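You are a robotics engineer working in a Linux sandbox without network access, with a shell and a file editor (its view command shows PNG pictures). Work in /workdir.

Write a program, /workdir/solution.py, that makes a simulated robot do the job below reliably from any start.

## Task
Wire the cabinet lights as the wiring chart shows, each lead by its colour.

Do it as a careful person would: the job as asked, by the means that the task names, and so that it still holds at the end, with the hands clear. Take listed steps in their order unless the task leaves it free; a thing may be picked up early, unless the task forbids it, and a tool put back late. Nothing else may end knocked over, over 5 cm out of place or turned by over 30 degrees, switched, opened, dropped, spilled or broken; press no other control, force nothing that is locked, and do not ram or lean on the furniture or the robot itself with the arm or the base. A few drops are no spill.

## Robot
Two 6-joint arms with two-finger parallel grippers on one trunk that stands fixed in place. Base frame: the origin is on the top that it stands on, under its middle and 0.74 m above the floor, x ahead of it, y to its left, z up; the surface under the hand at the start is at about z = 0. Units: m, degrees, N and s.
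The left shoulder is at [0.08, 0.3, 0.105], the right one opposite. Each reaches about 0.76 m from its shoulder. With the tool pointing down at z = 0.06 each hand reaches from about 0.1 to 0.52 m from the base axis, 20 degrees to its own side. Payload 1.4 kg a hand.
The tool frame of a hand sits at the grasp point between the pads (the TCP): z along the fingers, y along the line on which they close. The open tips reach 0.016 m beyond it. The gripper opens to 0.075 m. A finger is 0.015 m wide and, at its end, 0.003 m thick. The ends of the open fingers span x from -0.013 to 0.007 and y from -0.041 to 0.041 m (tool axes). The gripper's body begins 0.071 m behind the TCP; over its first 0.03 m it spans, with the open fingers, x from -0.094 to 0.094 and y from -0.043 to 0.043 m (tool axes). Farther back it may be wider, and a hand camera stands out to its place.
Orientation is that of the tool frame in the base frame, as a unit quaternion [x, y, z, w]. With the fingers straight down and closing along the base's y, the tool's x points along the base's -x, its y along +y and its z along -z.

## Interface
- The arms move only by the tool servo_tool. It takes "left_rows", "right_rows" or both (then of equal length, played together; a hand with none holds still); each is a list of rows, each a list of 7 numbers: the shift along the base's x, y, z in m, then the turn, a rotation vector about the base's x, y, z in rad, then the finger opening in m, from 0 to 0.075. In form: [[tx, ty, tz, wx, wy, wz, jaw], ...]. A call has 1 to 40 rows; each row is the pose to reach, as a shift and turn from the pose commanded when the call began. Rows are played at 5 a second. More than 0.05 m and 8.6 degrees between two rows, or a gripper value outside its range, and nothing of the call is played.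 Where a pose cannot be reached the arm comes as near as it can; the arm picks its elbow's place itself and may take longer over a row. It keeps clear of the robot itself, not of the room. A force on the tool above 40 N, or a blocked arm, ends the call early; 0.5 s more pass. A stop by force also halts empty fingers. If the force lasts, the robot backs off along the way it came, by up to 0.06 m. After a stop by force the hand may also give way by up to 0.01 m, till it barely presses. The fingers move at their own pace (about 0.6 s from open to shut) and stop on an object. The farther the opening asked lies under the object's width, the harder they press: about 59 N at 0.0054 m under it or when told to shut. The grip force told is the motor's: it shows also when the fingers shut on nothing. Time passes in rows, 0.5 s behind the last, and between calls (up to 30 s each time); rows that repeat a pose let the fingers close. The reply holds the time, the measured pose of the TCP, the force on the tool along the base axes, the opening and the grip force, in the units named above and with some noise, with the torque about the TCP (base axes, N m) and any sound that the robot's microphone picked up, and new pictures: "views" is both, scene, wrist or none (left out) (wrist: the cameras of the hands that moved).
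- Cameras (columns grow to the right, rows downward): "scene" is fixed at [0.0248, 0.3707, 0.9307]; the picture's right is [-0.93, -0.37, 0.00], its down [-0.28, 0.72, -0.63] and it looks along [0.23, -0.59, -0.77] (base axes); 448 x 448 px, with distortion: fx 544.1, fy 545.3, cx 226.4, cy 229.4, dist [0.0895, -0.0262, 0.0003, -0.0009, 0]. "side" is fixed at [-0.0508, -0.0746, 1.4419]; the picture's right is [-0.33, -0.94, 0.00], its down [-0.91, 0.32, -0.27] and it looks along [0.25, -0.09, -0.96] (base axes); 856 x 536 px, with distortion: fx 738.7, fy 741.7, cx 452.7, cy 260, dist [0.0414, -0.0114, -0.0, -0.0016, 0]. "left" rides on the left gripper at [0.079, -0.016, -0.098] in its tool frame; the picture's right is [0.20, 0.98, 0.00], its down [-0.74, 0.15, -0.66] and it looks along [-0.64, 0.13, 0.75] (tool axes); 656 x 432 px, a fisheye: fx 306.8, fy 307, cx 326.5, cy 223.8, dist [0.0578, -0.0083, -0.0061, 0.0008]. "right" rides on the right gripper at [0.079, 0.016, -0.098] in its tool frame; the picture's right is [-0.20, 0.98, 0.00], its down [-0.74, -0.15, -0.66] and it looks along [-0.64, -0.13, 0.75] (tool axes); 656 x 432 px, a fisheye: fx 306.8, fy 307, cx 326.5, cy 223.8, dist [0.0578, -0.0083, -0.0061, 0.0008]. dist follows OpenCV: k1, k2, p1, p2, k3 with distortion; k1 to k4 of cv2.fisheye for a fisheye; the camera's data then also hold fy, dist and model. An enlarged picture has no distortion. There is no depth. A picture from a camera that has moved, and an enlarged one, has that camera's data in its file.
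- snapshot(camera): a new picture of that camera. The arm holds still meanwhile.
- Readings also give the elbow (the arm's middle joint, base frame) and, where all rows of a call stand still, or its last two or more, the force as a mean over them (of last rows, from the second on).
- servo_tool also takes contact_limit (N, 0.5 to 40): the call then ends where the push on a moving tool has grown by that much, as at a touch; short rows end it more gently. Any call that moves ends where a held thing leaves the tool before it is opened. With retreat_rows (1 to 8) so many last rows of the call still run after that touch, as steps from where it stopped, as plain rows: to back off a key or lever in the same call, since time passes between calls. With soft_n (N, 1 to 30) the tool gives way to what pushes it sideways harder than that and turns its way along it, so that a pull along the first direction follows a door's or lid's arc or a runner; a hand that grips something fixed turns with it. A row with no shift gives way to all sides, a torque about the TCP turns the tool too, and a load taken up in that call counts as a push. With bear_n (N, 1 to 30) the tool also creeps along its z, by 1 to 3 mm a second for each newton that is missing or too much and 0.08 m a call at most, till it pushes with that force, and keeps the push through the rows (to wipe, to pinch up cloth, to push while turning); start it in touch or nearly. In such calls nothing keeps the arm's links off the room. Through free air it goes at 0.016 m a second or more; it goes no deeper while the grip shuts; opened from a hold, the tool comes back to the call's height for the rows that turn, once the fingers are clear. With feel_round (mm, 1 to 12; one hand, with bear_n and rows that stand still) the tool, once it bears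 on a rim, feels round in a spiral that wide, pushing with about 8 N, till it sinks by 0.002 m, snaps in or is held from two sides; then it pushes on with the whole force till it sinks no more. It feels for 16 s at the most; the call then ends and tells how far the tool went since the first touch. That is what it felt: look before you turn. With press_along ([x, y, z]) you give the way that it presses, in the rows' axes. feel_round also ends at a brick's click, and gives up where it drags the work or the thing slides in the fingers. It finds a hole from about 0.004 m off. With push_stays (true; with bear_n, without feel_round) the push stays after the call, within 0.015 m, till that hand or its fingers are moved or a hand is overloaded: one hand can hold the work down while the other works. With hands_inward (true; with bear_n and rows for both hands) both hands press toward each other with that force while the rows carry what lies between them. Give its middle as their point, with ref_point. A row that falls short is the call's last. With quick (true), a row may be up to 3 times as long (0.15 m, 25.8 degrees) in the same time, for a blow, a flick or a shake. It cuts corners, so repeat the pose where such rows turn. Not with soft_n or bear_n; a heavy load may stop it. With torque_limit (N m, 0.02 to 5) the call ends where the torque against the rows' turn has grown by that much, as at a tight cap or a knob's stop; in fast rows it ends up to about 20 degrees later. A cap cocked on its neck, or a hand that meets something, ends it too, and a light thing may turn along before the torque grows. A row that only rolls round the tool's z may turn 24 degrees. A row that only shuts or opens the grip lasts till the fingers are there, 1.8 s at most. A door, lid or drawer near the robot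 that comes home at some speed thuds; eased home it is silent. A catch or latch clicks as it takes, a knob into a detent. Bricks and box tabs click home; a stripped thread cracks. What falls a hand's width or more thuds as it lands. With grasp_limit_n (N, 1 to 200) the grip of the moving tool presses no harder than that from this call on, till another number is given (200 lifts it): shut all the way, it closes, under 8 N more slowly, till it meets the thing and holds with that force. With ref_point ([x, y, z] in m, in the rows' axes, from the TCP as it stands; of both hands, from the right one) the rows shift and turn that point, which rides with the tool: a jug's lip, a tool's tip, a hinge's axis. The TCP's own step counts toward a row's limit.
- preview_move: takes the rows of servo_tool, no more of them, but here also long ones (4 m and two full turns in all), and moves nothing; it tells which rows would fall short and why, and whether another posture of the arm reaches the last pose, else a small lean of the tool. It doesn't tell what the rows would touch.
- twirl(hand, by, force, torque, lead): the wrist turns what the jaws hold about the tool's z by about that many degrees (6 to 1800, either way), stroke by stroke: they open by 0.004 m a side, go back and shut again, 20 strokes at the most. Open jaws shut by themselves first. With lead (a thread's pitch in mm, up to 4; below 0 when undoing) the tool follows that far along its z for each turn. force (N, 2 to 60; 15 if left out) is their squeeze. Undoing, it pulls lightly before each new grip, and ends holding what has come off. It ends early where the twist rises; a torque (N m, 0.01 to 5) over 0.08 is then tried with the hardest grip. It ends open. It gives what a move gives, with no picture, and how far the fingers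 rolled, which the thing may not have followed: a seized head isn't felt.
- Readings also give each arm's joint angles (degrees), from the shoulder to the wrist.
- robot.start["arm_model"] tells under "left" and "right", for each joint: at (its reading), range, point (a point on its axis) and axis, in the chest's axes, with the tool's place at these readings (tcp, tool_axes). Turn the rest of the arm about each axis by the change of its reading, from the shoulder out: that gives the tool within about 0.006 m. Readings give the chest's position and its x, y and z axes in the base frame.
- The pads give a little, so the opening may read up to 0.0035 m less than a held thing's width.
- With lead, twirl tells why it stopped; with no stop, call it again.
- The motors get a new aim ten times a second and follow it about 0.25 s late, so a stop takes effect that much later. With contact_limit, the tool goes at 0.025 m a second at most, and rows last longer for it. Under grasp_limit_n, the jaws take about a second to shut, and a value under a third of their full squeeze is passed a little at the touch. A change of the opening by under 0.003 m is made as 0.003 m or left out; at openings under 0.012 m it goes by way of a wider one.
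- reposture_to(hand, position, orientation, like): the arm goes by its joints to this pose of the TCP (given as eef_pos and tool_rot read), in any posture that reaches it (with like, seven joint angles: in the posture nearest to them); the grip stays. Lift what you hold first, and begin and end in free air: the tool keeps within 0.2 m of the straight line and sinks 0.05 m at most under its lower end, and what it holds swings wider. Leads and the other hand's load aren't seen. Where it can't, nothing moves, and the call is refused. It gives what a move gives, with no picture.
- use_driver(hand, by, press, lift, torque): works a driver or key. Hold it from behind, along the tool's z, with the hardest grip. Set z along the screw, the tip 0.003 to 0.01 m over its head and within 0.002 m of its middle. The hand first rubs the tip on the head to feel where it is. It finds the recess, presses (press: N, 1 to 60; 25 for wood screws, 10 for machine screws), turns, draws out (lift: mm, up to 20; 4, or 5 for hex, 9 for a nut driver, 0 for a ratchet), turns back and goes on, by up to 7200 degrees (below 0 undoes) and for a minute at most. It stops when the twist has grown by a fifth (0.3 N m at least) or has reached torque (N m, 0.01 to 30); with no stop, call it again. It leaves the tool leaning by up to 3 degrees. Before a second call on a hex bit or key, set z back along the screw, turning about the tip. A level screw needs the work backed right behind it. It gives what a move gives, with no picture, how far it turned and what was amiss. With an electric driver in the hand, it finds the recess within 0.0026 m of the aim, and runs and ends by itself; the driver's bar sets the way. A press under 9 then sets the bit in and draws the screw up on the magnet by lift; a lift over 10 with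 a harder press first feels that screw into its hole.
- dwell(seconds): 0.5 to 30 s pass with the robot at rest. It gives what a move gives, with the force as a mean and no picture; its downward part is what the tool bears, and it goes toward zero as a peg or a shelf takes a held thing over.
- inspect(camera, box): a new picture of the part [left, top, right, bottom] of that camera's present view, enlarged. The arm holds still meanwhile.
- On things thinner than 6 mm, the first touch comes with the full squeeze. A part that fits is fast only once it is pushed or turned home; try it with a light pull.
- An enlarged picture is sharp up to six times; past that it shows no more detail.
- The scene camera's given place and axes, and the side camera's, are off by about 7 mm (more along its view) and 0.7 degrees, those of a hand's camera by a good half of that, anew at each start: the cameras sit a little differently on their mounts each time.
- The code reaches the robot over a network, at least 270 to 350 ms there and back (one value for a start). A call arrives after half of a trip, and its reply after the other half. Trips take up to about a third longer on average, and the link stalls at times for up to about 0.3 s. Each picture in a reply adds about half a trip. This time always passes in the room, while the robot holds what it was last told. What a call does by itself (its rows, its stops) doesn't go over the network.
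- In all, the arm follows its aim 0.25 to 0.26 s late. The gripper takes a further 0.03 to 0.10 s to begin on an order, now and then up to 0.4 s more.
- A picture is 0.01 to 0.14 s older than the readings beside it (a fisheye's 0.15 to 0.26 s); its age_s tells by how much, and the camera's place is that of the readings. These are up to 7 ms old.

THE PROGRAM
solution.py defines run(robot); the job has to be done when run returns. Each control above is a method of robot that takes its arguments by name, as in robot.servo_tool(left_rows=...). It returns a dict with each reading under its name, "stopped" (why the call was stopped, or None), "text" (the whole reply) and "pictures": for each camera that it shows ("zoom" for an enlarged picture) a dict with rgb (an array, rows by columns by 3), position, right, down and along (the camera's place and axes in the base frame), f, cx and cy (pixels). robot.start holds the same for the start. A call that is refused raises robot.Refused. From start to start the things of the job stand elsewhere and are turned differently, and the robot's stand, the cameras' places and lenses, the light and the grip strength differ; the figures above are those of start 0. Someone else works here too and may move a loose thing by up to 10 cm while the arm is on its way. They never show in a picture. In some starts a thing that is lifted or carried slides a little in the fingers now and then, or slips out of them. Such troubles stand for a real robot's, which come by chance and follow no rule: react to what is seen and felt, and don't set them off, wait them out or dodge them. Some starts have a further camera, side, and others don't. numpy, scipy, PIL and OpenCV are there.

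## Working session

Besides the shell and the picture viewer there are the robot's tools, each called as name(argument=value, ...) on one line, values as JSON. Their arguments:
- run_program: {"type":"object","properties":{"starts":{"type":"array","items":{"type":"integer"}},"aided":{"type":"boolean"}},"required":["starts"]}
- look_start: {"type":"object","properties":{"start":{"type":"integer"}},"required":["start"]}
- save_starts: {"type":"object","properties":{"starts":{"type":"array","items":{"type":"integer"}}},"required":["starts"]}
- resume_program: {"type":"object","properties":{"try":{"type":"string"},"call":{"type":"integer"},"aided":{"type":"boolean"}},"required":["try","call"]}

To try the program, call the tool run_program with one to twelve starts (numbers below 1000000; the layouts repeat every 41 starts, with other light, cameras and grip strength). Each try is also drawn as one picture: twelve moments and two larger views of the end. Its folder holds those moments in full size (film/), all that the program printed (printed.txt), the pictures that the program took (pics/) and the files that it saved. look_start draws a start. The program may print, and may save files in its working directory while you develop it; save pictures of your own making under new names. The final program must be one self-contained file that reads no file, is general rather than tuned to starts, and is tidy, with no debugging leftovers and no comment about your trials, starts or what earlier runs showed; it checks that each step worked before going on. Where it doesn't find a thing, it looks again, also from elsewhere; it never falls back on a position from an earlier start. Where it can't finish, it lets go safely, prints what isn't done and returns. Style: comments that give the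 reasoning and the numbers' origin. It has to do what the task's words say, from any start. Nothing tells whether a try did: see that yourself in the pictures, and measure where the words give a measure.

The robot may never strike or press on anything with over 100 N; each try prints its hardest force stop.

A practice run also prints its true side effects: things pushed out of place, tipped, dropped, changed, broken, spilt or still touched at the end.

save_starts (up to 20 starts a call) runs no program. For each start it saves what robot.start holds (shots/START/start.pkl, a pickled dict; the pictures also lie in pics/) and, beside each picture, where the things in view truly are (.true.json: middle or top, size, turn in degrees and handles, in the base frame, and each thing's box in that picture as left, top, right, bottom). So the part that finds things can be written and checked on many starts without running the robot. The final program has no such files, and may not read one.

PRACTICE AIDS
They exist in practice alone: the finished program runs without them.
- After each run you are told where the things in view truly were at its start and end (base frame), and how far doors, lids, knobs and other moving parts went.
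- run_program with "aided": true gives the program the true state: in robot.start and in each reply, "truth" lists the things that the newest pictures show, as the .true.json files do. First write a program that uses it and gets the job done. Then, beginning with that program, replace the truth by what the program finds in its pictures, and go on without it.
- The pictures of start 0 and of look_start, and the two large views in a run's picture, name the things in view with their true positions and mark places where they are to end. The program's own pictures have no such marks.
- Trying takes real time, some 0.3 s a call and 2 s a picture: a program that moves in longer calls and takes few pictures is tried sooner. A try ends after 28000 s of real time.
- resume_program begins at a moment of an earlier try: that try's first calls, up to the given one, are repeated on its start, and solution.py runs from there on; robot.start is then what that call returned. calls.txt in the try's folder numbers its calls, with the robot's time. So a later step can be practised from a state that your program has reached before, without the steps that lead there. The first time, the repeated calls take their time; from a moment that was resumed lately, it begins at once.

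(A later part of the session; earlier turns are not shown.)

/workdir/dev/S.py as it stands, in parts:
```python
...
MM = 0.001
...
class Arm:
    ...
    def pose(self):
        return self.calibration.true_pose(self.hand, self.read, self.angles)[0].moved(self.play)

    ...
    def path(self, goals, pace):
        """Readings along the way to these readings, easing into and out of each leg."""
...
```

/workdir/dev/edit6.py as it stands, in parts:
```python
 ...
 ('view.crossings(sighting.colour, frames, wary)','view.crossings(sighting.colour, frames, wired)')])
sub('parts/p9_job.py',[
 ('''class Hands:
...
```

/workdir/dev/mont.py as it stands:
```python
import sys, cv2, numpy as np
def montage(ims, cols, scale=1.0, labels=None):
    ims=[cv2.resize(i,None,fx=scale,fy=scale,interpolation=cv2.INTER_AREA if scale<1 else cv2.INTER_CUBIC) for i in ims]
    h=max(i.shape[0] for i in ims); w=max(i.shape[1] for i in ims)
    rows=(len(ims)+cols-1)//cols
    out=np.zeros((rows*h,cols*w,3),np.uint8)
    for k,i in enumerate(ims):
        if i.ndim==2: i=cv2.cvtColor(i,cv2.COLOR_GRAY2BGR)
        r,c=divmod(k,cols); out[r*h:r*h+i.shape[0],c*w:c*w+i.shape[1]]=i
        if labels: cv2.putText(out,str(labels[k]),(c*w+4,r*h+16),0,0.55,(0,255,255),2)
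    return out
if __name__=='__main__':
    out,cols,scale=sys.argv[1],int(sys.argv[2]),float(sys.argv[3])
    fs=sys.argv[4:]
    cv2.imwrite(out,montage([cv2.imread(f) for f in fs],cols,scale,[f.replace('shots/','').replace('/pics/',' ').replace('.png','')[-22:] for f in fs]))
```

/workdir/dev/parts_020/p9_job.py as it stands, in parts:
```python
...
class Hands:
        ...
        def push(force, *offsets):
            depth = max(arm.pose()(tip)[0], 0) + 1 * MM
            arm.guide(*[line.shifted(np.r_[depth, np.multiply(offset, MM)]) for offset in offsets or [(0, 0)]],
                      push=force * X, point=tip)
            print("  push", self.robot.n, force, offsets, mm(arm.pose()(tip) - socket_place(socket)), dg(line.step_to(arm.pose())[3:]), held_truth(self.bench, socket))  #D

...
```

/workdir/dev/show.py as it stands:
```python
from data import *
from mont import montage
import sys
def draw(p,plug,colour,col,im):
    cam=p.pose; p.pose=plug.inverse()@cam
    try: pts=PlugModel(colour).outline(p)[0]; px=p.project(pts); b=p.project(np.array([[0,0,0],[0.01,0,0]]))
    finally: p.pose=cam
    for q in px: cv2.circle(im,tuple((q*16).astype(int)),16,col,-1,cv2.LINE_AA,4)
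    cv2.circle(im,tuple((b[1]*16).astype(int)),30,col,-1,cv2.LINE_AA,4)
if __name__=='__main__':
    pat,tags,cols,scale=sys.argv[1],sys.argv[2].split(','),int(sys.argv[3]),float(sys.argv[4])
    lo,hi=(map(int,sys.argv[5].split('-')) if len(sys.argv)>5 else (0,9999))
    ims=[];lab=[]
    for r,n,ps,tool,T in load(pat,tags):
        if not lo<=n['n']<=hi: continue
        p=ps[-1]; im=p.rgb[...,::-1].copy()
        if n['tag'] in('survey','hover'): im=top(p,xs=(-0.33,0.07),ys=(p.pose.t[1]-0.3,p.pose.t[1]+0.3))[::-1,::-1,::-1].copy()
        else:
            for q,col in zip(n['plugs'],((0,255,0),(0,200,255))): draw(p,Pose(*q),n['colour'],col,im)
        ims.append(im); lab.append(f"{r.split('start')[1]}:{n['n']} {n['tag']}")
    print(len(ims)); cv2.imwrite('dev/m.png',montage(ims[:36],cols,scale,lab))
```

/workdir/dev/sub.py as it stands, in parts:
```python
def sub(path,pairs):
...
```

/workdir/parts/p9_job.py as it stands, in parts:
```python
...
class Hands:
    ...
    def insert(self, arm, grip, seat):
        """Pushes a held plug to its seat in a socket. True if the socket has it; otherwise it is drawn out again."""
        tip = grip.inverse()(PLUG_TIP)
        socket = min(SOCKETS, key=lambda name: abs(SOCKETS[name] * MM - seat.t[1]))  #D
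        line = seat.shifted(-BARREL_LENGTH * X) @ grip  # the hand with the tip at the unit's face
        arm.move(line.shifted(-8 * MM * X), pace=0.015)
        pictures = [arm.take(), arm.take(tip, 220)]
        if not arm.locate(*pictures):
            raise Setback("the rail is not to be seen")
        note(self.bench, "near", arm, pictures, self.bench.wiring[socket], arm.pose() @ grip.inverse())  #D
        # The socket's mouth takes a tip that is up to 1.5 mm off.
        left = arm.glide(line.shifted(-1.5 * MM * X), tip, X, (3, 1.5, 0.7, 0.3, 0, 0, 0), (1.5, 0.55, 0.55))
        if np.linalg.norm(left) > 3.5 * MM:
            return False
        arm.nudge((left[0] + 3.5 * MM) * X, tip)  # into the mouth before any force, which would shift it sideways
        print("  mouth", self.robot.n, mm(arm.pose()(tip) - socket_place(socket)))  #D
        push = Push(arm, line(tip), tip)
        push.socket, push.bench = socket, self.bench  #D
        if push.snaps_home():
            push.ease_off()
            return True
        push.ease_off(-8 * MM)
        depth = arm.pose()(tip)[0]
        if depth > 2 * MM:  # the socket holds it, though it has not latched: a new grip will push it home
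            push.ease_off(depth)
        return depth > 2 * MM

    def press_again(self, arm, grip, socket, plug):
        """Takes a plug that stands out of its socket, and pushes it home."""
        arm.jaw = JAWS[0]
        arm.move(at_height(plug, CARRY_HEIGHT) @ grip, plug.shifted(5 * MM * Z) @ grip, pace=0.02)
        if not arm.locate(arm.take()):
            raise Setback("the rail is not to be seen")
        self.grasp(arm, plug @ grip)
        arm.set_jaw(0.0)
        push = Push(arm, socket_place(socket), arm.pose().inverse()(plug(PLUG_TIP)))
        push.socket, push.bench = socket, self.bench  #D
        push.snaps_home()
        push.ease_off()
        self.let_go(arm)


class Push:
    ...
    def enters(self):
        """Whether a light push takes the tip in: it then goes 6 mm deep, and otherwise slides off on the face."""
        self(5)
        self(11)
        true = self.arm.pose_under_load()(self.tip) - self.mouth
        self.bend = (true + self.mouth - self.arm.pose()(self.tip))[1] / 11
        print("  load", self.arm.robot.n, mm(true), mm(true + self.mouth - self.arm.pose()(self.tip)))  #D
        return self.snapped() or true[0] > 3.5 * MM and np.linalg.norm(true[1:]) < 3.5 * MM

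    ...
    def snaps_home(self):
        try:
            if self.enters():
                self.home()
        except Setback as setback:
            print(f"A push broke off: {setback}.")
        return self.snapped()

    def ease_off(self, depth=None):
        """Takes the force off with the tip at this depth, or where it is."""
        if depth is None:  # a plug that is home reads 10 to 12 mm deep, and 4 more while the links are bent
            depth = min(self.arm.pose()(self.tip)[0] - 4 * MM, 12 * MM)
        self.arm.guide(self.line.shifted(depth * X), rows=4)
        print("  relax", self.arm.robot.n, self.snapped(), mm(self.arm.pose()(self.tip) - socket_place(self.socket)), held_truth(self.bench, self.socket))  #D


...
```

```bash
cd /workdir && python - <<'EOF'
import glob,re,numpy as np
rows=[]
for f in sorted(glob.glob('runs/029_*/out.txt')+glob.glob('runs/030_*/out.txt')+glob.glob('runs/028_*/out.txt')):
    cur=None
    for l in open(f):
        if l.startswith('  mouth'): cur=dict(run=f.split('/')[1],n=int(l.split()[1]),mouth=np.array(re.findall(r'\[(.*?)\]',l)[0].split(),float),p=[])
        if cur is None: continue
        if l.startswith('  push'): cur['p'].append(int(l.split()[2]))
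        if l.startswith('  load'): cur['load']=np.array(re.findall(r'\[(.*?)\]',l)[0].split(),float)
        if l.startswith('  relax'):
            cur['ok']='True' in l; rows.append(cur); cur=None
print(len(rows), sum(r['ok'] for r in rows))
for r in sorted(rows,key=lambda r:r['load'][0]):
    if r['load'][0]<4.6 or not r['ok']: print(r['run'][2:].replace('_start',':'),r['n'],r['load'],r['ok'],r['p'][2:])
from collections import Counter
print(Counter(len(r['p']) for r in rows if r['ok']))
EOF
```

```text
225 207
0:9 99 [ 0.   0.2 -0.3] False []
8:2 169 [ 2.1 -4.  -1.6] False []
9:36 96 [ 2.1 -1.8 -1.2] False []
0:59 200 [ 2.3 -1.8 -1.6] False []
0:9 112 [ 2.8  0.6 -0.2] False []
0:59 122 [ 2.9  0.3 -0.6] False []
0:9 85 [2.9 0.4 2.1] False []
0:9 125 [ 3.  -0.4 -0. ] False []
8:28 253 [3.1 0.3 0.7] False []
8:10 106 [3.3 0.4 0.7] False []
8:28 320 [ 3.3  0.6 -0.1] False []
9:30 401 [3.5 3.5 0.3] False []
0:59 60 [3.5 0.3 1. ] True [19, 24]
0:62 58 [3.5 0.4 0.4] True [19, 24]
0:9 136 [3.5 1.3 0.2] True [19, 24]
8:10 69 [3.6 0.4 0.8] True [16, 20, 23]
8:19 87 [ 3.6  0.2 -0.2] True [16, 20, 23, 20]
8:20 461 [3.6 0.2 0.7] True [16, 20, 23, 20, 23]
8:28 215 [3.6 0.4 0.5] True [16, 20, 23, 20]
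8:23 109 [3.7 0.6 0.4] True [16, 20, 23]
8:10 249 [3.8 0.5 0.4] True [16, 20, 23, 20]
8:20 409 [3.8 0.1 1. ] True [16, 20]
9:36 240 [3.8 0.1 0.8] True [19, 24, 28]
0:39 86 [3.8 0.4 1.1] True [19, 24]
9:33 141 [4.  0.3 0.6] True [19, 24]
9:36 204 [4.  0.3 0.8] True [19, 24]
8:22 468 [4.1 0.4 0. ] True [16, 20, 23]
9:31 108 [4.1 0.4 0.8] True [19, 24]
0:33 281 [4.1 0.  1. ] True [19, 24]
8:19 362 [4.2 0.8 0.4] True [16, 20, 23]
9:31 329 [4.2 0.4 0.4] True [19, 24]
0:33 90 [4.2 0.4 0.8] True [19, 24]
8:2 67 [4.3 0.2 0.9] True [16, 20, 23]
8:20 241 [4.3 0.3 0.7] True [16, 20, 23, 20]
8:24 149 [ 4.3  0.1 -0.1] True [16, 20, 23, 20]
8:26 200 [4.3 0.  0.2] True [16, 20]
8:26 237 [ 4.3  0.  -0.5] True [16, 20]
9:20 208 [4.3 0.5 0.6] True [19, 24]
9:22 90 [4.3 0.4 0.8] True [19, 24]
0:9 498 [ 4.3  0.7 -0.3] True [19]
8:20 502 [4.4 0.5 0.5] True [16, 20, 23]
8:22 75 [ 4.4 -2.4  1. ] False [16, 20, 23, 20, 23, 20, 23]
8:24 187 [4.4 0.1 0.8] True [16, 20, 23]
9:31 143 [4.4 0.3 0.1] True [19, 24]
0:59 136 [4.4 0.3 1. ] True [19, 24]
0:59 490 [4.4 0.5 0.8] True [19, 24]
0:69 120 [4.4 0.3 0.4] True [19, 24]
0:69 400 [4.4 0.6 1. ] True [19, 24]
0:9 454 [4.4 0.6 0.1] True [19, 24]
8:10 284 [4.5 0.  0.7] True [16, 20, 23]
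8:26 316 [4.5 0.4 0.4] True [16, 20, 23]
8:28 481 [ 4.5  0.4 -0.2] True [16, 20, 23]
9:20 357 [4.5 0.7 0.3] True [19, 24]
9:22 127 [4.5 0.4 0.7] True [19, 24]
0:37 204 [4.5 0.7 1. ] True [19]
0:59 217 [ 5.7  0.2 -0.6] False [19, 24, 28, 24, 28, 24, 28]
8:22 209 [5.9 0.4 0.1] False [16, 20, 23, 20, 23, 20, 23]
8:22 139 [ 7.5 -0.4 -0.4] False [16, 20, 23, 20, 23, 20, 23]
8:20 90 [ 8.   1.3 -0.4] False [16, 20, 23, 20, 23, 20, 23]
9:22 193 [8.4 0.5 1.2] False [19, 24, 28, 24, 28, 24, 28]
Counter({4: 118, 3: 47, 5: 31, 6: 7, 7: 4})
```

```bash
cd /workdir && awk '/^plug in 188/,/^plug in 214/' runs/030_start45/out.txt | grep -v glide | cut -c1-170 | head -30; echo; awk '/^plug in 108/,/^plug in 174/' runs/030_start33/out.txt | grep -v glide | cut -c1-150 | head -40; awk '/^plug in 315/,/^plug in 353/' runs/030_start33/out.txt | grep -v glide | cut -c1-150 | head -20; python dev/t32.py 4 330 030_start33:108-180:low 030_start33:315-330:hover,low,held 030_start45:188-203:hover,low,held
```

```text
plug in 188 white [-177.  -242.4] LONG BAR IN left 30.0 0.028 False
  hover 190 0.42 [ 2.6 -0.3  0. ] -1.8
  low 192 0.42 [2.9 1.3 0.3] [-0.5 -0.   1. ]
  shut 0.0114
  squeezed 0.011
  missed 199 [-0.2  6.   7.5] [ 0.1 -0.3  1.1] 5.3544374120910225
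  held 202 0.59 [-0.9  0.6  1.4] [-0.8  0.6  0.2] [-0.  -3.   0.1]
SETBACK 202 Setback: the white plug has moved in the fingers.
  check 210 DIMMER OUT 0.67 [0.8 0.2 0.7] [-0.   0.6  0.2] T(-6 5 0.5; -90 90)
  check 210 LONG BAR IN 0.03 [-2.  -0.3  0.1] [-0.   0.2  0.8] 
  costs [('black', 0, False, 10.0), ('red', 0, False, 10.0), ('white', 0, False, 2.5)]
plugs 210 white [(0.77, -106.0, -70.0, -21)]
  clutter [0.02, 0.02]
plug in 214 white [-105.8  -70.4] LONG BAR IN right 22.0 0.028 False

plug in 108 grey [-118.3   71.9] DRIVER A left 22.0 0.028 False
  hover 110 0.95 [-1.4  1.1  0.1] 4.1
  low 112 0.61 [0.9 0.5 0.1] [-0.1 -0.  -0.7]
  eased 0.0178 2.1
  shut 0.0178
SETBACK 117 Setback: the fingers did not shut on what they should.
  check 124 SPOT IN 0.65 [0.6 0.  0.4] [-0.   1.2 -0.5] T(-10 5 0.5; -90 89)
  check 124 DRIVER A 0.05 [-1.9  0.1 -0. ] [-0.  -0.1  0.2] 
  costs [('black', 3, False, 13.0), ('grey', 0, False, 2.5), ('red', 2, False, 12.0), ('white', 0, False, 8.8)]
plugs 127 grey [(0.95, -112.0, 77.0, -69)]
  clutter [0.06, 0.09]
plug in 130 grey [-112.3   76.6] DRIVER A left 22.0 0.028 False
  hover 132 0.8 [-2.8  0.4 -0. ] 2.4
  low 134 0.54 [1.2 1.8 0.1] [-0.2 -0.1 -0. ]
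  eased 0.0175 1.4
  eased 0.0175 3.0
  shut 0.0175
SETBACK 139 Setback: the fingers did not shut on what they should.
  check 146 SPOT IN 0.69 [ 0.6 -0.   0.4] [-0.   1.2 -0.2] T(-10 5 0.5; -90 89)
  check 146 DRIVER A 0.04 [-1.7  0.3 -0.1] [ 0.  -0.2 -0.8] 
  costs [('black', 3, True, 17.2), ('grey', 0, False, 3.7), ('red', 2, True, 14.2), ('white', 0, False, 8.8)]
plugs 149 grey [(0.95, -108.0, 83.0, -66)]
  clutter [0.05, 0.07]
plug in 152 grey [-107.8   83.4] DRIVER A left 22.0 0.028 False
  hover 154 0.82 [-1.6  1.3 -0.1] 4.4
  low 156 0.64 [0.3 0.1 0.1] [ 0.   0.  -0.1]
  eased 0.0181 2.1
  shut 0.0181
SETBACK 161 Setback: the fingers did not shut on what they should.
  check 168 SPOT IN 0.67 [ 0.5 -0.   0.5] [-0.   1.2  0.1] T(-10 5 0.5; -90 89)
  check 168 DRIVER A 0.04 [-1.7  0.3 -0.1] [ 0.  -0.2 -1.1] 
  costs [('black', 3, True, 17.2), ('grey', 0, False, 4.9), ('red', 2, True, 14.2), ('white', 0, False, 8.8)]
plugs 171 grey [(0.94, -104.0, 88.0, -63)]
  clutter [0.07, 0.1]
plug in 174 grey [-103.8   88.1] DRIVER A left 22.0 0.028 False
plug in 315 red [-14.   73.4] SHORT BAR IN right 22.0 0.028 True
  hover 317 0.43 [-5.4 -0.2 -0.1] 2.5
  low 319 0.3 [0.1 0.4 0.1] [ 0.  -0.5 -2.6]
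  shut 0.0119
  squeezed 0.0113
  held 328 0.02 [ 1.7 -0.1  0.8] [ 1.7 -0.   0.2] [ 0.  -1.5 -0. ]
SETBACK 328 Setback: the red plug has moved in the fingers.
  check 336 LONG BAR LINK 0.04 [-1.2  0.  -0. ] [ 0.  -0.1 -0. ] 
  check 336 SHORT BAR IN 0.02 [-1.5 -0.4  0.1] [-0.   0.2  0.7] 
  costs [('black', 1, True, 13.2), ('red', 0, False, 10.0)]
plugs 350 red [(1.0, -215.0, -47.0, 156), (0.97, -87.0, -347.0, -15)]
  clutter [0.0, 0.0]
plug in 353 red [ -86.7 -347.4] SHORT BAR IN right 22.0 0.028 False
10
```

View /workdir/dev/m.png

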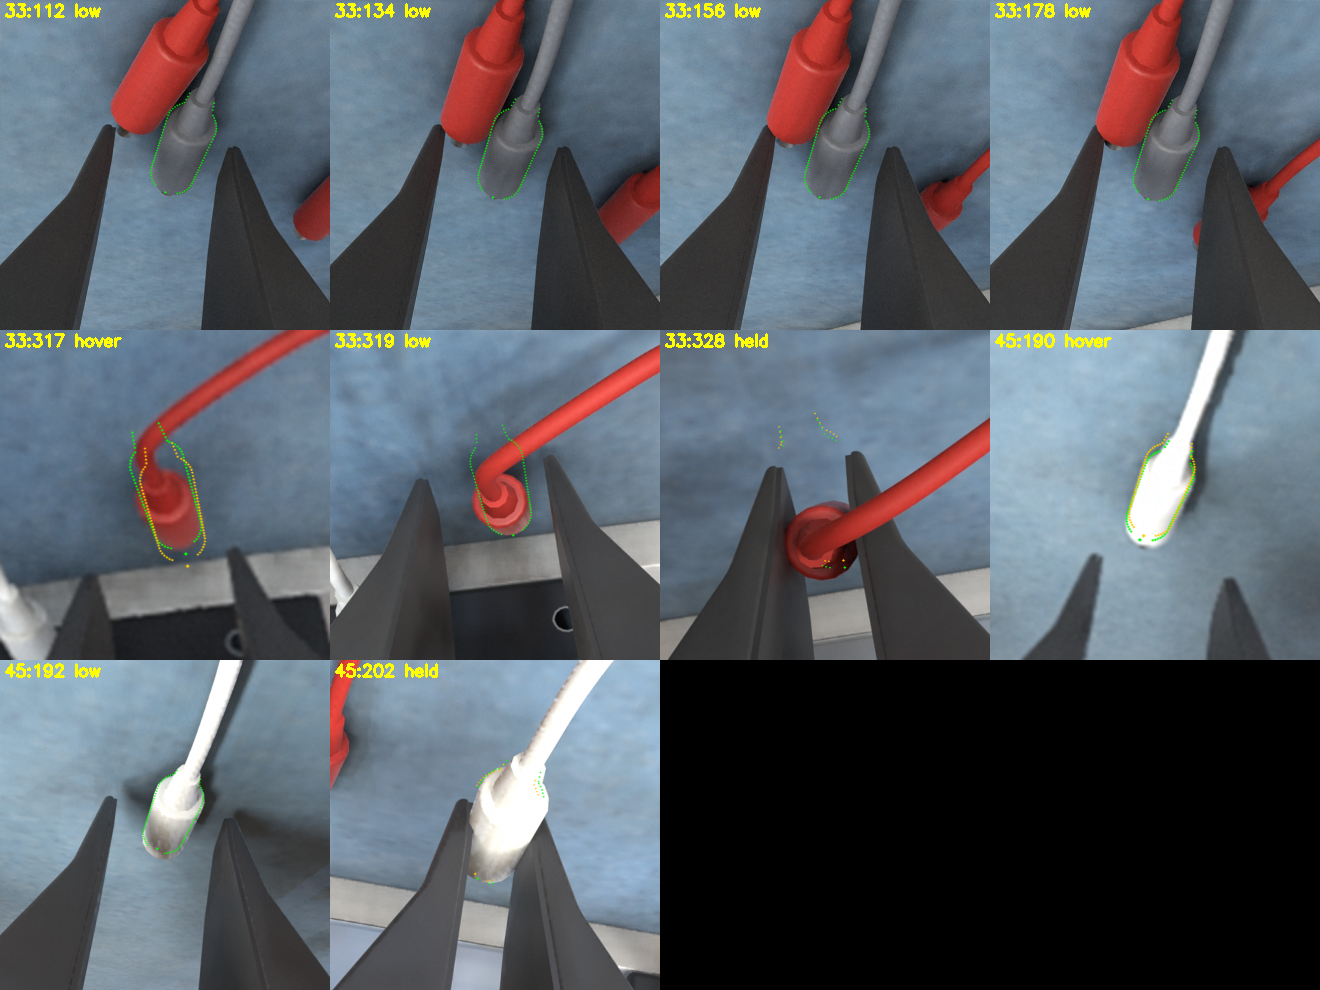

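```bash
cd /workdir && cp -r parts dev/parts_030 && cat > dev/edit7.py <<'EOF'
import sys; sys.path.insert(0,'dev')
from sub import sub
sub('parts/p9_job.py',[
 (('        if push.snaps_home():\n            push.ease_off()\n            return True','    def press_again'),'''        if not push.snaps_home():
            push.ease_off(-8 * MM)
            if arm.pose()(tip)[0] < 2 * MM:
                return False
            push.snaps_home()  # the socket holds on to it: it is left as deep as it goes, for a new grip
        push.ease_off()
        return True

'''),
 ('it then goes 6 mm deep, and otherwise slides off on the face.','it then goes 3 to 8 mm deep, and otherwise stays on the face.'),
 ('true[0] > 3.5 * MM and','true[0] > 2.5 * MM and'),
])
EOF
python dev/edit7.py; cat parts/p0* parts/p1* parts/p2a*
```

```text
"""Wire the cabinet lights: plug each lead into the sockets that the chart gives."""
from collections import Counter, namedtuple
from contextlib import contextmanager, suppress
from itertools import islice, product

import cv2
import numpy as np
from scipy.ndimage import map_coordinates, minimum_filter1d, uniform_filter1d
from scipy.spatial.transform import Rotation

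MM = 0.001
DEG = np.pi / 180
X, Y, Z = np.eye(3)
HANDS = ("left", "right")


# ---------------------------------------------------------------------------
# Poses and cameras
# ---------------------------------------------------------------------------

def rot(vector):
    return cv2.Rodrigues(np.asarray(vector, float))[0]


def rotvec(matrix):
    return Rotation.from_matrix(matrix).as_rotvec()


def unit(v):
    return v / np.maximum(np.linalg.norm(v, axis=-1, keepdims=True), 1e-12)


def dot(a, b):
    return (a * b).sum(-1)


def wrap(angle):
    return (angle + np.pi) % (2 * np.pi) - np.pi


def filled(corners, count):
    """So many points on the line from each of these corners to each other one."""
    share = np.linspace(0, 1, count)[:, None, None, None]
    return (corners[:, None] * share + corners[None] * (1 - share)).reshape(-1, 3)


class Pose:
    """A place t and axes R (as columns)."""

    def __init__(self, t, R):
        self.t, self.R = np.asarray(t, float), np.asarray(R, float)

    def __matmul__(self, other):
        return Pose(self.t + self.R @ other.t, self.R @ other.R)

    def __call__(self, points):
        return np.asarray(points, float) @ self.R.T + self.t

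    def inverse(self):
        return Pose(-self.R.T @ self.t, self.R.T)

    def moved(self, step, pivot=None):
        """Shifted by step[:3] and turned by step[3:] about the pivot."""
        pivot = self.t if pivot is None else pivot
        turn = rot(step[3:])
        return Pose(pivot + turn @ (self.t - pivot) + step[:3], turn @ self.R)

    def shifted(self, shift):
        return Pose(self.t + shift, self.R)

    def step_to(self, other):
        return np.r_[other.t - self.t, rotvec(other.R @ self.R.T)]


def tool_axes(heading, lean):
    """Fingers down, leaning forward by lean, with the hand's camera looking along heading."""
    return rot(Z * heading) @ rot(-Y * lean) @ np.diag([-1.0, 1.0, -1.0])


def heading_of(pose):
    """Where a hand or a plug faces: at right angles to its y axis."""
    return np.arctan2(-pose.R[0, 1], pose.R[1, 1])


class Picture:
    """A picture with its lens. pose starts as the camera's read place in the base frame."""

    def __init__(self, data):
        self.rgb = data["rgb"]
        axes = np.array([data["right"], data["down"], data["along"]], float).T
        self.pose = Pose(data["position"], Rotation.from_matrix(axes).as_matrix())
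        self.f = np.array([data["f"], data.get("fy", data["f"])], float)
        self.centre = np.array([data["cx"], data["cy"]], float)
        self.fisheye = data.get("model") == "fisheye"
        self.dist = np.array(data["dist"], float) if self.fisheye else None
        # Logarithms make edges independent of exposure; blue against red tells the mat from all else.
        log = np.log(cv2.GaussianBlur(self.rgb.astype(np.float32), (0, 0), 0.7) + 12)
        self.light, self.blue = log.mean(2), log[..., 2] - log[..., 0]
        self.usable = np.zeros(self.rgb.shape[:2], np.uint8)
        self.usable[4:-4, 4:-4] = 1
        if self.fisheye:  # its image circle ends 1.14 f from the middle
            v, u = np.indices(self.usable.shape)
            self.usable[np.hypot(u - self.centre[0], v - self.centre[1]) > 1.11 * self.f[0]] = 0

    def _bend(self, angle):
        k, a2 = self.dist, angle * angle
        return 1 + a2 * (k[0] + a2 * (k[1] + a2 * (k[2] + a2 * k[3])))

    def project(self, points):
        p = (np.asarray(points, float) - self.pose.t) @ self.pose.R
        if self.fisheye:
            r = np.hypot(p[..., 0], p[..., 1]) + 1e-12
            angle = np.minimum(np.arctan2(r, p[..., 2]), 1.5)
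            return p[..., :2] * (angle * self._bend(angle) / r)[..., None] * self.f + self.centre
        return p[..., :2] / np.maximum(p[..., 2:], 1e-3) * self.f + self.centre

    def sees(self, pixels):
        return sample(self.usable, pixels, order=0) > 0

    def blank_out(self, corners, margin):
        """Marks the convex solid with these corners as unusable, and margin (rad) round it."""
        hull = cv2.convexHull(np.clip(self.project(filled(corners, 5)), -4000, 4000).astype(np.int32))
        cv2.fillConvexPoly(self.usable, hull, 0)
        cv2.polylines(self.usable, [hull], True, 0, int(2 * margin * self.f[0]) + 1)


def sample(image, pixels, order=1):
    return map_coordinates(image, [pixels[..., 1], pixels[..., 0]], order=order, mode="constant")


def normals(picture, points, along, outward):
    """Pixels of outline points, and there the unit directions along and out of the outline."""
    pixels = picture.project(points)
    tangent = unit(picture.project(points + 1e-4 * along) - pixels)
    normal = tangent[..., ::-1] * [1, -1]
    side = np.sign(dot(picture.project(points + 1e-4 * outward) - pixels, normal))
    return pixels, tangent, normal * side[..., None]


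def slopes(image, pixels, tangent, normal, offsets):
    """The image's rise over 1.5 px across an outline, at these offsets from it."""
    across = np.r_[offsets[0] - 0.75 + 0.5 * np.arange(len(offsets) + 3)]
    line = pixels[:, None] + across[None, :, None] * normal[:, None]
    profile = sum(sample(image, line + k * tangent[:, None]) for k in (-1, 0, 1)) / 3
    return profile[:, 3:] - profile[:, :-3]


def peaks(response, offsets):
    """Per row, the offset and the height of the highest true peak."""
    inner = response[:, 1:-1]
    inner = np.where((inner >= response[:, :-2]) & (inner >= response[:, 2:]), inner, 0)
    row, column = np.arange(len(response)), inner.argmax(1) + 1
    before, height, after = (response[row, column + k] for k in (-1, 0, 1))
    shift = 0.25 * (before - after) / np.minimum(before - 2 * height + after, -1e-9)
    return offsets[column] + np.clip(shift, -0.25, 0.25), inner.max(1)


# ---------------------------------------------------------------------------
# The arms, and where they truly are
# ---------------------------------------------------------------------------

class Chain:
    """One arm's kinematics, from robot.start["arm_model"], in the base frame."""

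    JOINTS = [0, 1, 3, 4, 5, 6]  # the third of the seven listed joints is fixed

    def __init__(self, start, hand):
        model = start["arm_model"][hand]
        chest = Pose(start["chest position"], np.array(start["chest axes"]).T)
        self.rest = np.array(model["at"])[self.JOINTS] * DEG
        self.low, self.high = np.array(model["range"])[self.JOINTS].T * DEG
        self.points = chest(np.array(model["point"])[self.JOINTS])
        self.axes = unit(np.array(model["axis"])[self.JOINTS] @ chest.R.T)
        self.tool = chest @ Pose(model["tcp"], Rotation.from_matrix(np.array(model["tool_axes"]).T).as_matrix())

    def forward(self, angles):
        """The tool's pose, the joints' places, and the tool's shift and turn per joint angle."""
        link, points, axes = Pose(np.zeros(3), np.eye(3)), [], []
        for point, axis, turn in zip(self.points, self.axes, angles - self.rest):
            points.append(link(point))
            axes.append(link.R @ axis)
            R = rot(axis * turn)
            link = link @ Pose(point - R @ point, R)
        tool, points, axes = link @ self.tool, np.array(points), np.array(axes)
        return tool, points, np.r_[np.cross(axes, tool.t - points).T, axes.T]

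    def solve(self, pose, angles=None, spare=0.0):
        """Joint angles for a pose, that far from their stops, and whether they reach it."""
        angles = self.rest if angles is None else angles
        weight = np.array([1, 1, 1, 0.2, 0.2, 0.2])  # a radian counts as a hand's length
        for _ in range(40):
            tool, _, jacobian = self.forward(angles)
            miss, jacobian = weight * tool.step_to(pose), weight[:, None] * jacobian
            if np.linalg.norm(miss) < 0.3 * MM:
                return angles, True
            step = np.linalg.solve(jacobian.T @ jacobian + 1e-4 * np.eye(6), jacobian.T @ miss)
            angles = np.clip(angles + step * min(1, 0.4 / np.abs(step).max()), self.low + spare, self.high - spare)
        return angles, False

    def weight_torques(self, tool, points, jacobian):
        """Rough gravity torques; the links are taken as about a kilogram each."""
        middles = (points[1] + points[2]) / 2, (points[2] + points[3]) / 2, (points[5] + tool.t) / 2
        torques = np.zeros(6)
        for last, middle in zip((2, 3, 6), middles):
            torques[:last] += dot(jacobian[3:, :last].T, np.cross(middle - points[:last], -11 * Z))
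        return torques


class Calibration:
    """A Kalman filter that turns motor readings into true poses in the rail's frame.

    Its state is the rail's place (x, y, turn) and, for each arm, six joint offsets, six
    joint sags per N m, and the shift and turn of the camera on its mount.
    """

    SPREAD = np.r_[[2 * DEG] * 6, [0.1 * DEG] * 3, [0.8 * DEG] * 3, [3.5 * MM] * 3, [0.4 * DEG] * 3]
    # What no such model foretells, the play of the joints: the scatter of its residuals on the rail.
    PLAY = np.array([0.7 * MM] * 3 + [0.3 * DEG] * 3)

    def __init__(self, start):
        self.chains = {hand: Chain(start, hand) for hand in HANDS}
        self.part = {hand: slice(3 + 18 * i, 21 + 18 * i) for i, hand in enumerate(HANDS)}
        self.mounts = {hand: read_pose(start, hand).inverse() @ Picture(start["pictures"][hand]).pose
                       for hand in HANDS}
        self.begin(np.zeros(3))

    def begin(self, place):
        """Starts afresh, with the rail about at this x, y and turn."""
        self.state = np.r_[place, np.zeros(36)]
        self.spread = np.diag(np.r_[20 * MM, 20 * MM, 3 * DEG, self.SPREAD, self.SPREAD] ** 2)

    def rail(self):
        """The rail's frame in the base frame."""
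        return Pose([*self.state[:2], 0], rot(Z * self.state[2]))

    def mount(self, hand):
        """The camera in the tool's frame."""
        return self.mounts[hand].moved(self.state[self.part[hand]][12:])

    def true_pose(self, hand, read, angles):
        """The tool in the rail's frame, and how its camera moves with the filter's state."""
        chain, errors = self.chains[hand], self.state[self.part[hand]]
        ideal, points, jacobian = chain.forward(angles)
        torques = chain.weight_torques(ideal, points, jacobian)
        bent = chain.forward(angles + errors[:6] + errors[6:12] * torques)[0]
        to_rail = self.rail().inverse()
        tool = to_rail @ read.moved(ideal.step_to(bent))

        joints = np.r_[to_rail.R @ jacobian[:3], to_rail.R @ jacobian[3:]]
        lever = -tool.R @ self.mounts[hand].t
        mount = np.block([[tool.R, np.cross(tool.R.T, lever).T], [np.zeros((3, 3)), tool.R]])
        effect = np.zeros((6, 39))
        effect[:3, :2] = -to_rail.R[:, :2]
        effect[:, 2] = np.r_[-np.cross(Z, tool.t), -Z]
        effect[:, self.part[hand]] = np.c_[joints, joints * torques, mount]
        return tool, effect

    def reading_for(self, hand, target, angles=None):
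        """The reading that puts the tool truly at target, its joint angles, and whether it is in reach."""
        rail = self.rail()
        read = goal = rail @ target
        for _ in range(2):
            angles, reached = self.chains[hand].solve(read, angles)
            read = read.moved((rail @ self.true_pose(hand, read, angles)[0]).step_to(goal))
        return read, angles, reached

    def learn(self, effect, prior, found, posterior):
        """Takes in that a quantity with this prior spread turned out to be found +- posterior."""
        gain = self.spread @ effect.T @ np.linalg.inv(prior)
        self.state = self.state + gain @ found
        self.spread = self.spread - gain @ (prior - posterior) @ gain.T

    def learn_fingertips(self, hand, picture, opening):
        """Corrects the camera's place on the hand by where the two fingertips show."""
        picture.pose = self.mount(hand)
        tips = np.array([FINGER_TIP + side * Y * (opening / 2 + FINGER_END) for side in (-1, 1)])
        found = [find_fingertip(picture, tip) for tip in tips]
        if any(pixel is None for pixel in found):
            return False
        expected = picture.project(tips)
        effect = np.zeros((4, 39))
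        for k in range(6):
            picture.pose = self.mount(hand).moved(1e-4 * np.eye(6)[k])
            effect[:, self.part[hand].start + 12 + k] = (picture.project(tips) - expected).ravel() / 1e-4
        noise = (0.002 * picture.f[0]) ** 2 * np.eye(4)  # 0.3 mm at the tips
        known = effect @ self.spread @ effect.T
        miss = (np.array(found) - expected).ravel()
        if miss @ np.linalg.solve(known + noise, miss) > 30:
            return False
        self.learn(effect, known + noise, miss, np.zeros((4, 4)))
        return True


def read_pose(reply, hand):
    return Pose(reply[hand + "_eef_pos"], Rotation.from_quat(reply[hand + "_tool_rot"]).as_matrix())


# The finger, in the tool's frame, as its own camera and the other hand's show it. The near corner
# of its tip is the point that stands out in a picture; its far edge slopes away at 42 degrees.
FINGER_TIP = np.array([7, 0, 16]) * MM
FINGER_END = 2.2 * MM  # from the pad's face to the middle of the rounded end
FINGER_PARTS = [np.array(corners) * MM for corners in (
    [(7, 0, 16), (7, 3.3, 16), (-6, 0, 16), (-6, 3.3, 16), (7, 0, -6), (7, 6.5, -6), (-26, 0, -6)],
    [(7, 0, -6), (7, 6.5, -6), (-26, 0, -6), (7, 0, -75), (7, 26, -50), (7, 26, -75), (-68, 0, -50)])]
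PALM = np.array([(x, y, z) for x in (8, 20) for y in (-48, 48) for z in (-64, -125)]) * MM


def find_fingertip(picture, tip):
    """The outermost pixel of the dark finger near where its tip is expected, against a lighter ground."""
    pixel = picture.project(tip)
    outward = unit(picture.project(tip + MM * Z) - pixel)
    reach = 0.09 * picture.f[0]  # 12 mm at the tips: over three times the mount's error
    v, u = np.indices(picture.light.shape)
    near = np.hypot(u - pixel[0], v - pixel[1]) < reach
    finger, ground = np.percentile(picture.light[near], [4, 70])
    if ground < finger + 0.35:
        return None
    dark = (near & (picture.light < (finger + ground) / 2)
            & (picture.blue < np.percentile(picture.blue[near], 70) - 0.1))
    count, labels, stats, _ = cv2.connectedComponentsWithStats(dark.astype(np.uint8))
    if count < 2:
        return None
    pixels = np.argwhere(labels == 1 + stats[1:, cv2.CC_STAT_AREA].argmax())[:, ::-1]
    height = pixels @ outward
    cap = pixels[height > height.max() - 0.002 * picture.f[0] - 0.5].mean(0)
    cap = cap + outward * (height.max() - cap @ outward)
    return cap if np.linalg.norm(cap - pixel) < 0.85 * reach else None


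def blank_out_hand(picture, tool, opening, margin):
    for side in (-1, 1):
        for part in FINGER_PARTS:
            picture.blank_out(tool((part + Y * opening / 2) * [1, side, 1]), margin)
    picture.blank_out(tool(PALM), margin)
```

```bash
cd /workdir && cat parts/p2b* parts/p3* parts/p5*; cat dev/dbg.py
```

```text
# ---------------------------------------------------------------------------
# Fitting a thing's outline to pictures
# ---------------------------------------------------------------------------
# The camera's pose is given, and corrected, in the frame of the thing.

EDGE_FULL = 0.15  # a rise of the logarithm over 1.5 px that counts as a clear edge


def pixel_motion(picture, points, pivot):
    """How the points' pixels move as the camera shifts and turns about the pivot: n x 2 x 6."""
    pixels = picture.project(points)
    steps = [-1e-5 * axis for axis in np.eye(3)] + [-1e-5 * np.cross(axis, points - pivot) for axis in np.eye(3)]
    return np.stack([(picture.project(points + step) - pixels) / 1e-5 for step in steps], -1)


def outline_guesses(model, picture, pivot, prior, random):
    """A few camera corrections that lay the model's outline on edges, searched over the prior's whole range."""
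    points, along, out, contrast = model.outline(picture)
    if len(points) < 20:
        return []
    pixels, _, normal = normals(picture, points, along, out)
    motion = pixel_motion(picture, points, pivot)
    root = np.linalg.cholesky(prior)
    reach = np.median(np.linalg.norm(motion @ root, axis=(1, 2)))
    guesses, width = np.zeros((1, 6)), 1.3
    for blur in [b for b in (7, 4.5, 3, 2) if b < reach]:
        trials = guesses[random.integers(len(guesses), size=2500)] + width * random.normal(size=(2500, 6))
        moved = (pixels + np.einsum("nij,kj->kni", motion @ root, trials)).astype(np.float32)
        rise = 0
        for channel, image in enumerate((picture.light, picture.blue)):
            smooth = cv2.GaussianBlur(image, (0, 0), blur)
            for axis in (0, 1):
                slope = cv2.Sobel(smooth, cv2.CV_32F, 1 - axis, axis, scale=blur / 8) * picture.usable
                rise = rise + cv2.remap(slope, moved, None, cv2.INTER_NEAREST) * contrast[:, channel] * normal[:, axis]
        score = np.tanh(rise / 0.2).sum(1) - 0.5 * dot(trials, trials)
        guesses, width = trials[np.argsort(-score)[:40]], min(0.6 * width, blur / reach)
    return [root @ guess for guess in guesses[:40:10]]


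def settle_outline(model, pictures, start, pivot, prior, step, reaches):
    """Refines a camera correction on the nearest edges; gives it, its spread and the outline's agreement."""
    stiffness = np.linalg.inv(prior)
    for reach in reaches:
        rows, misses, weights, expected = [], [], [], 0
        for picture in pictures:
            picture.pose = start.moved(step, pivot)
            points, along, out, contrast = model.outline(picture)
            if not len(points):
                continue
            pixels, tangent, normal = normals(picture, points, along, out)
            scale = 1 if picture.fisheye else 2  # an enlarged picture's edges are wider
            offsets = np.arange(-reach * scale, reach * scale + 0.1, 0.5)
            offset, height = peaks(contrast[:, :1] * slopes(picture.light, pixels, tangent, normal, offsets)
                                   + contrast[:, 1:] * slopes(picture.blue, pixels, tangent, normal, offsets), offsets)
            rows.append(np.einsum("ni,nij->nj", normal, pixel_motion(picture, points, pivot)) / scale)
            misses.append(offset / scale)
            weights.append(np.where(height > 0.25 * EDGE_FULL, np.minimum(height / EDGE_FULL, 1), 0))
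            expected += len(points)
        if expected < 20:
            return step, prior, 0.0
        rows, misses, weights = map(np.concatenate, (rows, misses, weights))
        change, noise = np.zeros(6), max(0.3 * reach, 0.6)
        for _ in range(6):
            trust = weights / (noise ** 2 + 3 * (misses - rows @ change) ** 2)
            information = rows.T @ (rows * trust[:, None]) + stiffness
            change = np.linalg.solve(information, rows.T @ (trust * misses) - stiffness @ step)
        step = step + change
    agreement = (weights * (np.abs(misses - rows @ change) < 0.8)).sum() / expected
    return step, np.linalg.inv(information), agreement


def fit_outline(model, pictures, start, pivot, prior):
    """The correction of the camera's pose that the model in its pictures asks for; searched in the first."""
    for picture in pictures:
        picture.pose = start
    guesses = outline_guesses(model, pictures[0], pivot, prior, np.random.default_rng(0))
    fits = [settle_outline(model, pictures[:1], start, pivot, prior, guess, (6, 4, 3, 2))
            for guess in [np.zeros(6)] + [guess for guess in guesses if guess.any()]]
    step = max(fits, key=lambda fit: fit[2] - 0.002 * fit[0] @ np.linalg.solve(prior, fit[0]))[0]
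    return settle_outline(model, pictures, start, pivot, prior, step, (3, 2, 1.5))

# ---------------------------------------------------------------------------
# The rail
# ---------------------------------------------------------------------------
# Its frame: the origin is on the table under the middle of the row of sockets, x goes into the
# sockets, y to the left, z up. The sizes (mm) come from fitting this model to hand pictures of it.

BOARD_FRONT, BOARD_BACK, BOARD_END, BOARD_TOP = 2.3, 100.4, 430, 15.2
UNIT_TOP, SOCKET_HEIGHT, SOCKET_RADIUS = 43.3, 29.5, 2.8
# left end, right end, depth, rounding, finish
UNITS = [(410, 340.2, 70.5, 2.3, "metal"), (300, 150, 56, 3.3, "white"), (109.4, 9.6, 56, 3.3, "dark"),
         (-30.4, -229.6, 56.2, 2.3, "metal"), (-270, -399.5, 56.2, 2.3, "metal")]
DIFFUSERS = [(-38.2, -221.8), (-277.8, -391.9)]  # the bars' white strips: x from 24 to 50.2
SOCKETS = {"SPOT IN": 375, "DRIVER A": 264.5, "DRIVER B": 184.4, "DIMMER IN": 85.5, "DIMMER OUT": 33.6,
           "LONG BAR IN": -60.3, "LONG BAR LINK": -200, "SHORT BAR IN": -335}
# How lightness and blueness rise on crossing an outline outward.
CONTRASTS = {"board": (-0.5, 1.0), "metal": (1.0, -1.0), "dark": (1.0, 0.0), "bright": (-1.0, 0.0)}


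def socket_place(name):
    return np.array([0, SOCKETS[name], SOCKET_HEIGHT]) * MM


class RailModel:
    """Points on the edges of the rail that can show as outlines."""

    def __init__(self):
        rows = []

        def edge(start, end, faces, kind, rounding=0.0, gap=5.0):
            start, end = np.array(start, float), np.array(end, float)
            count = max(2, round(np.linalg.norm(end - start) / gap))
            for share in (np.arange(count) + 0.5) / count:
                rows.append([*(start + share * (end - start)), *unit(end - start), *faces[0], *faces[1],
                             rounding, *CONTRASTS[kind]])

        def circle(middle, radius, axis, count, kind):
            for angle in np.arange(count) * 2 * np.pi / count:
                out = rot(axis * angle) @ Y
                rows.append([*(middle + radius * out), *np.cross(axis, out), *out, *out, 0, *CONTRASTS[kind]])

        front, back, end, top = BOARD_FRONT, BOARD_BACK, BOARD_END, BOARD_TOP
        edge((front, end, 0), (front, -end, 0), (-X, -Z), "board", gap=7)
        edge((back, end, top), (back, -end, top), (X, Z), "board", gap=10)
        for side in (1, -1):
            edge((front, side * end, top), (back, side * end, top), (side * Y, Z), "board")
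            edge((front, side * end, 0), (back, side * end, 0), (side * Y, -Z), "board")
            edge((front, side * end, 0), (front, side * end, top), (side * Y, -X), "board", gap=3)
        for left, right, depth, r, finish in UNITS:
            if finish == "white":  # too like the board to give an outline
                continue
            left, right, near, far, low, high = left - r, right + r, 0.7 + r, depth - r, 15.7 + r, UNIT_TOP - r
            edge((near, left, low), (near, right, low), (-X, -Z), finish, r)
            edge((far, left, high), (far, right, high), (X, Z), finish, r)
            for y, out in ((left, Y), (right, -Y)):
                edge((near, y, low), (near, y, high), (out, -X), finish, r, gap=3)
                edge((far, y, low), (far, y, high), (out, X), finish, r)
                edge((near, y, high), (far, y, high), (out, Z), finish, r)
                edge((near, y, low), (far, y, low), (out, -Z), finish, r)
        for left, right in DIFFUSERS:
            for x, out in ((24, -X), (50.2, X)):
                edge((x, left, 44.6), (x, right, 44.6), (out, out), "bright")
            for y, out in ((left, Y), (right, -Y)):
                edge((24, y, 44.6), (50.2, y, 44.6), (out, out), "bright", gap=4)
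        circle(np.array([44.1, SOCKETS["SPOT IN"], 44.6]), 21.1, Z, 28, "bright")  # the spot's lens
        for y in SOCKETS.values():
            circle(np.array([0, y, SOCKET_HEIGHT]), SOCKET_RADIUS, X, 12, "dark")
        rows = np.array(rows)
        self.points, self.along = rows[:, :3] * MM, rows[:, 3:6]
        self.faces, self.rounding, self.contrast = (rows[:, 6:9], rows[:, 9:12]), rows[:, 12:13] * MM, rows[:, 13:]

    def outline(self, picture):
        """The outline points that the picture should show: places, directions, outward normals, contrasts."""
        eye = picture.pose.t
        out = unit(np.cross(self.along, self.points - eye))
        out *= np.sign(dot(out, self.faces[0] + self.faces[1]))[:, None]
        points = self.points + self.rounding * out
        shown = (dot(out, self.faces[0]) > -0.02) & (dot(out, self.faces[1]) > -0.02)
        shown &= (np.linalg.norm(points - eye, axis=1) < 0.45) & picture.sees(picture.project(points))
        for left, right, depth, _, _ in UNITS:  # hidden behind a unit, taken a little smaller for its rounding
            box = np.array([[1.8, right + 1.3, BOARD_TOP], [depth - 1.3, left - 1.3, UNIT_TOP - 1.3]]) * MM
            cuts = (box[:, None] - points) / (eye - points + 1e-12)
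            enter, leave = cuts.min(0).max(1), cuts.max(0).min(1)
            shown &= ~((leave > enter) & (enter > 0.03))
        return points[shown], self.along[shown], out[shown], self.contrast[shown]


RAIL = RailModel()


def mat_blueness(picture):
    """The mat is the one large blue thing; this is its blueness under the camera's colour cast."""
    blue = picture.blue[(picture.usable > 0) & (picture.blue > 0.1)]
    return float(np.median(blue)) if len(blue) > 500 else 0.4


def search_rail(pictures):
    """The rail's rough x, y and turn in the base frame, from pictures placed in that frame, best first.

    The pictures are laid flat at the units' half height and matched, at every turn, with a pale
    board that has a dark dimmer on it and mat before it and at its ends.
    """
    cell = 5 * MM
    xs, ys = np.arange(0.0, 0.9, cell), np.arange(-0.9, 0.9, cell)
    ground = np.stack(np.broadcast_arrays(xs[:, None], ys[None], 0.03), -1)
    mat, pale, dark = np.zeros((3, len(xs), len(ys)), np.float32)
    for picture in pictures:
        pixels = picture.project(ground)
        seen = picture.sees(pixels) & (np.linalg.norm(ground - picture.pose.t, axis=-1) < 0.5)
        level = mat_blueness(picture)
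        blue = sample(picture.blue, pixels) - level
        light = sample(picture.light, pixels) - np.median(picture.light[picture.blue > level - 0.1])
        plain = seen & (blue < -0.2) & (blue > -0.8)
        mat += seen * np.where(blue > -0.2, 1, -1)
        pale += seen * np.where(plain & (light > -0.5), 1, -1)
        dark += seen * np.where(plain & (light < -0.5), 1, -0.3)
    found = []
    offsets = np.stack(np.broadcast_arrays(np.arange(-95, 96)[:, None], np.arange(-95, 96)[None], 0), -1) * cell
    for turn in np.arange(-60, 61, 3) * DEG:
        x, y = np.moveaxis(offsets @ rot(Z * turn) / MM, -1, 0)[:2]
        dimmer = (x > 0) & (x < 60) & (y > UNITS[2][1]) & (y < UNITS[2][0])
        board = (x > 0) & (x < BOARD_BACK) & (np.abs(y) < BOARD_END)
        around = (x > -50) & (x < BOARD_BACK) & (np.abs(y) < BOARD_END + 40) & ~board
        score = sum(cv2.filter2D(layer, -1, weight.astype(np.float32), borderType=cv2.BORDER_CONSTANT)
                    for layer, weight in ((mat, around), (pale, 0.5 * (board & ~dimmer)), (dark, 2.0 * dimmer)))
        i, j = np.unravel_index(score.argmax(), score.shape)
        found.append((score[i, j], xs[i], ys[j], turn))
    return [np.array(place[1:]) for place in sorted(found, reverse=True)]



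# ---------------------------------------------------------------------------
# The chart
# ---------------------------------------------------------------------------
# It leans behind the middle of the rail and shows the units in their order, at a little under
# half their size. From each drawn socket a lead hangs straight down for 9 cm, in its colour.

CHART_LEADS = np.array([0.215, 0, 0.107])  # about the middle of those straight parts
CHART_UP = rot(Y * 32 * DEG) @ Z


def read_chart(picture):
    """The colour of the lead at each socket, or None if the picture does not show them all."""
    ys = np.arange(-300, 301)
    pixels = picture.project(CHART_LEADS + (ys[:, None, None] * Y + np.arange(-22, 19)[:, None] * CHART_UP) * MM)
    seen = picture.sees(pixels)
    light, blue = ((sample(image, pixels) * seen).sum(1) / (seen.sum(1) + 1e-6) for image in (picture.light, picture.blue))
    clear = minimum_filter1d(seen.sum(1), 23) >= 8
    # A lead is 7 mm wide; 11 mm to either side of its middle there is bare paper.
    lighter, redder = (clear * (uniform_filter1d(line, 3) - (np.roll(line, 11) + np.roll(line, -11)) / 2)
                       for line in (light, -blue))
    flat = np.abs(np.roll(light, 11) - np.roll(light, -11)) < 0.15
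    stripes = np.maximum(np.tanh((-lighter - 0.2) / 0.5), np.tanh(lighter / 0.15)) * flat
    # The chart's place is known to a few centimetres only: try shifts, scales and perspectives.
    drawn = np.array(list(SOCKETS.values()))
    shift, scale, bend = (axis.reshape(-1, 1) for axis in np.meshgrid(
        np.arange(-70, 71), np.arange(0.42, 0.55, 0.003), np.arange(-14, 15, 2)))
    places = np.round(shift + scale * drawn + bend * (drawn / 375) ** 2).astype(int) - ys[0]
    best = places[stripes[places].sum(1).argmax()]
    wiring = {}
    for socket, place in zip(SOCKETS, best):
        # Against the paper, in logarithms: red is 0.7 redder, black 1.2 darker, grey 0.5 darker, white 0.1 lighter.
        wiring[socket] = ("red" if redder[place] > 0.4 else "black" if lighter[place] < -0.75 else
                          "grey" if lighter[place] < -0.27 else "white" if lighter[place] > 0.02 else None)
    print("  chart", np.round(lighter[best], 2), np.round(redder[best], 2), best + ys[0])  #D
    return wiring if all(list(wiring.values()).count(colour) == 2 for colour in COLOURS) else None

import pickle, time, resource
LIMIT=750
def read_log(run):
    f=open(f'/workdir/runs/{run}/log.pkl','rb'); L=pickle.load(f)
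    if isinstance(L,list): return L
    L=[L]
    while True:
        try: L.append(pickle.load(f))
        except Exception: return L
class Logger:
    def __init__(s,robot):
        s._r=robot; s.start=robot.start; s.Refused=robot.Refused; s.file=open('log.pkl','wb'); pickle.dump(('start',{},dict(robot.start)),s.file); s.truth=robot.start.get('truth'); s.n=0
    def __getattr__(s,name):
        def f(**k):
            if s.n>LIMIT: raise SystemError('call limit')
            t0=time.time(); o=getattr(s._r,name)(**k); s.n+=1; pickle.dump((name,k,dict(o,real=time.time()-t0)),s.file); s.truth=o.get('truth',s.truth); return o
        return f
    def save(s): s.file.close()
def mm(v): return np.round(np.asarray(v)*1000,1)
def dg(v): return np.round(np.asarray(v)/DEG,1)
class Replay(Logger):
    """answers the first n calls from an earlier log, then goes live"""
    def __init__(s,robot,run,n):
        s.old=read_log(run)[:n+1]
        s._r=robot; s.start=s.old[0][2]; s.Refused=robot.Refused; s.log=[s.old[0]]; s.truth=s.start.get('truth'); s.n=0
    def __getattr__(s,name):
        def f(**k):
            s.n+=1
            if s.n<len(s.old):
                assert s.old[s.n][0]==name,(s.n,name,s.old[s.n][0]); o=s.old[s.n][2]
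            else: o=getattr(s._r,name)(**k)
            s.log.append((name,k,dict(o))); s.truth=o.get('truth',s.truth); return o
        return f
def brief(o,h):
    return ' | '.join(l for l in o['text'].split('\n') if not l.startswith(('chest','left' if h=='right' else 'right',h+'_joint',h+'_elbow',h+' joints',h+'_tool_rot')))
def run(robot):
    import sys,traceback
    robot=Logger(robot); out=sys.stdout; sys.stdout=open('out.txt','w',buffering=1); t0=time.time()
    try: run2(robot)
    except Exception: traceback.print_exc(file=sys.stdout); out.write(traceback.format_exc()[-600:])
    finally:
        sys.stdout.flush(); sys.stdout=out; robot.save(); print('real',round(time.time()-t0),'cpu',round(time.process_time()),'MB',resource.getrusage(0).ru_maxrss//1000)
```

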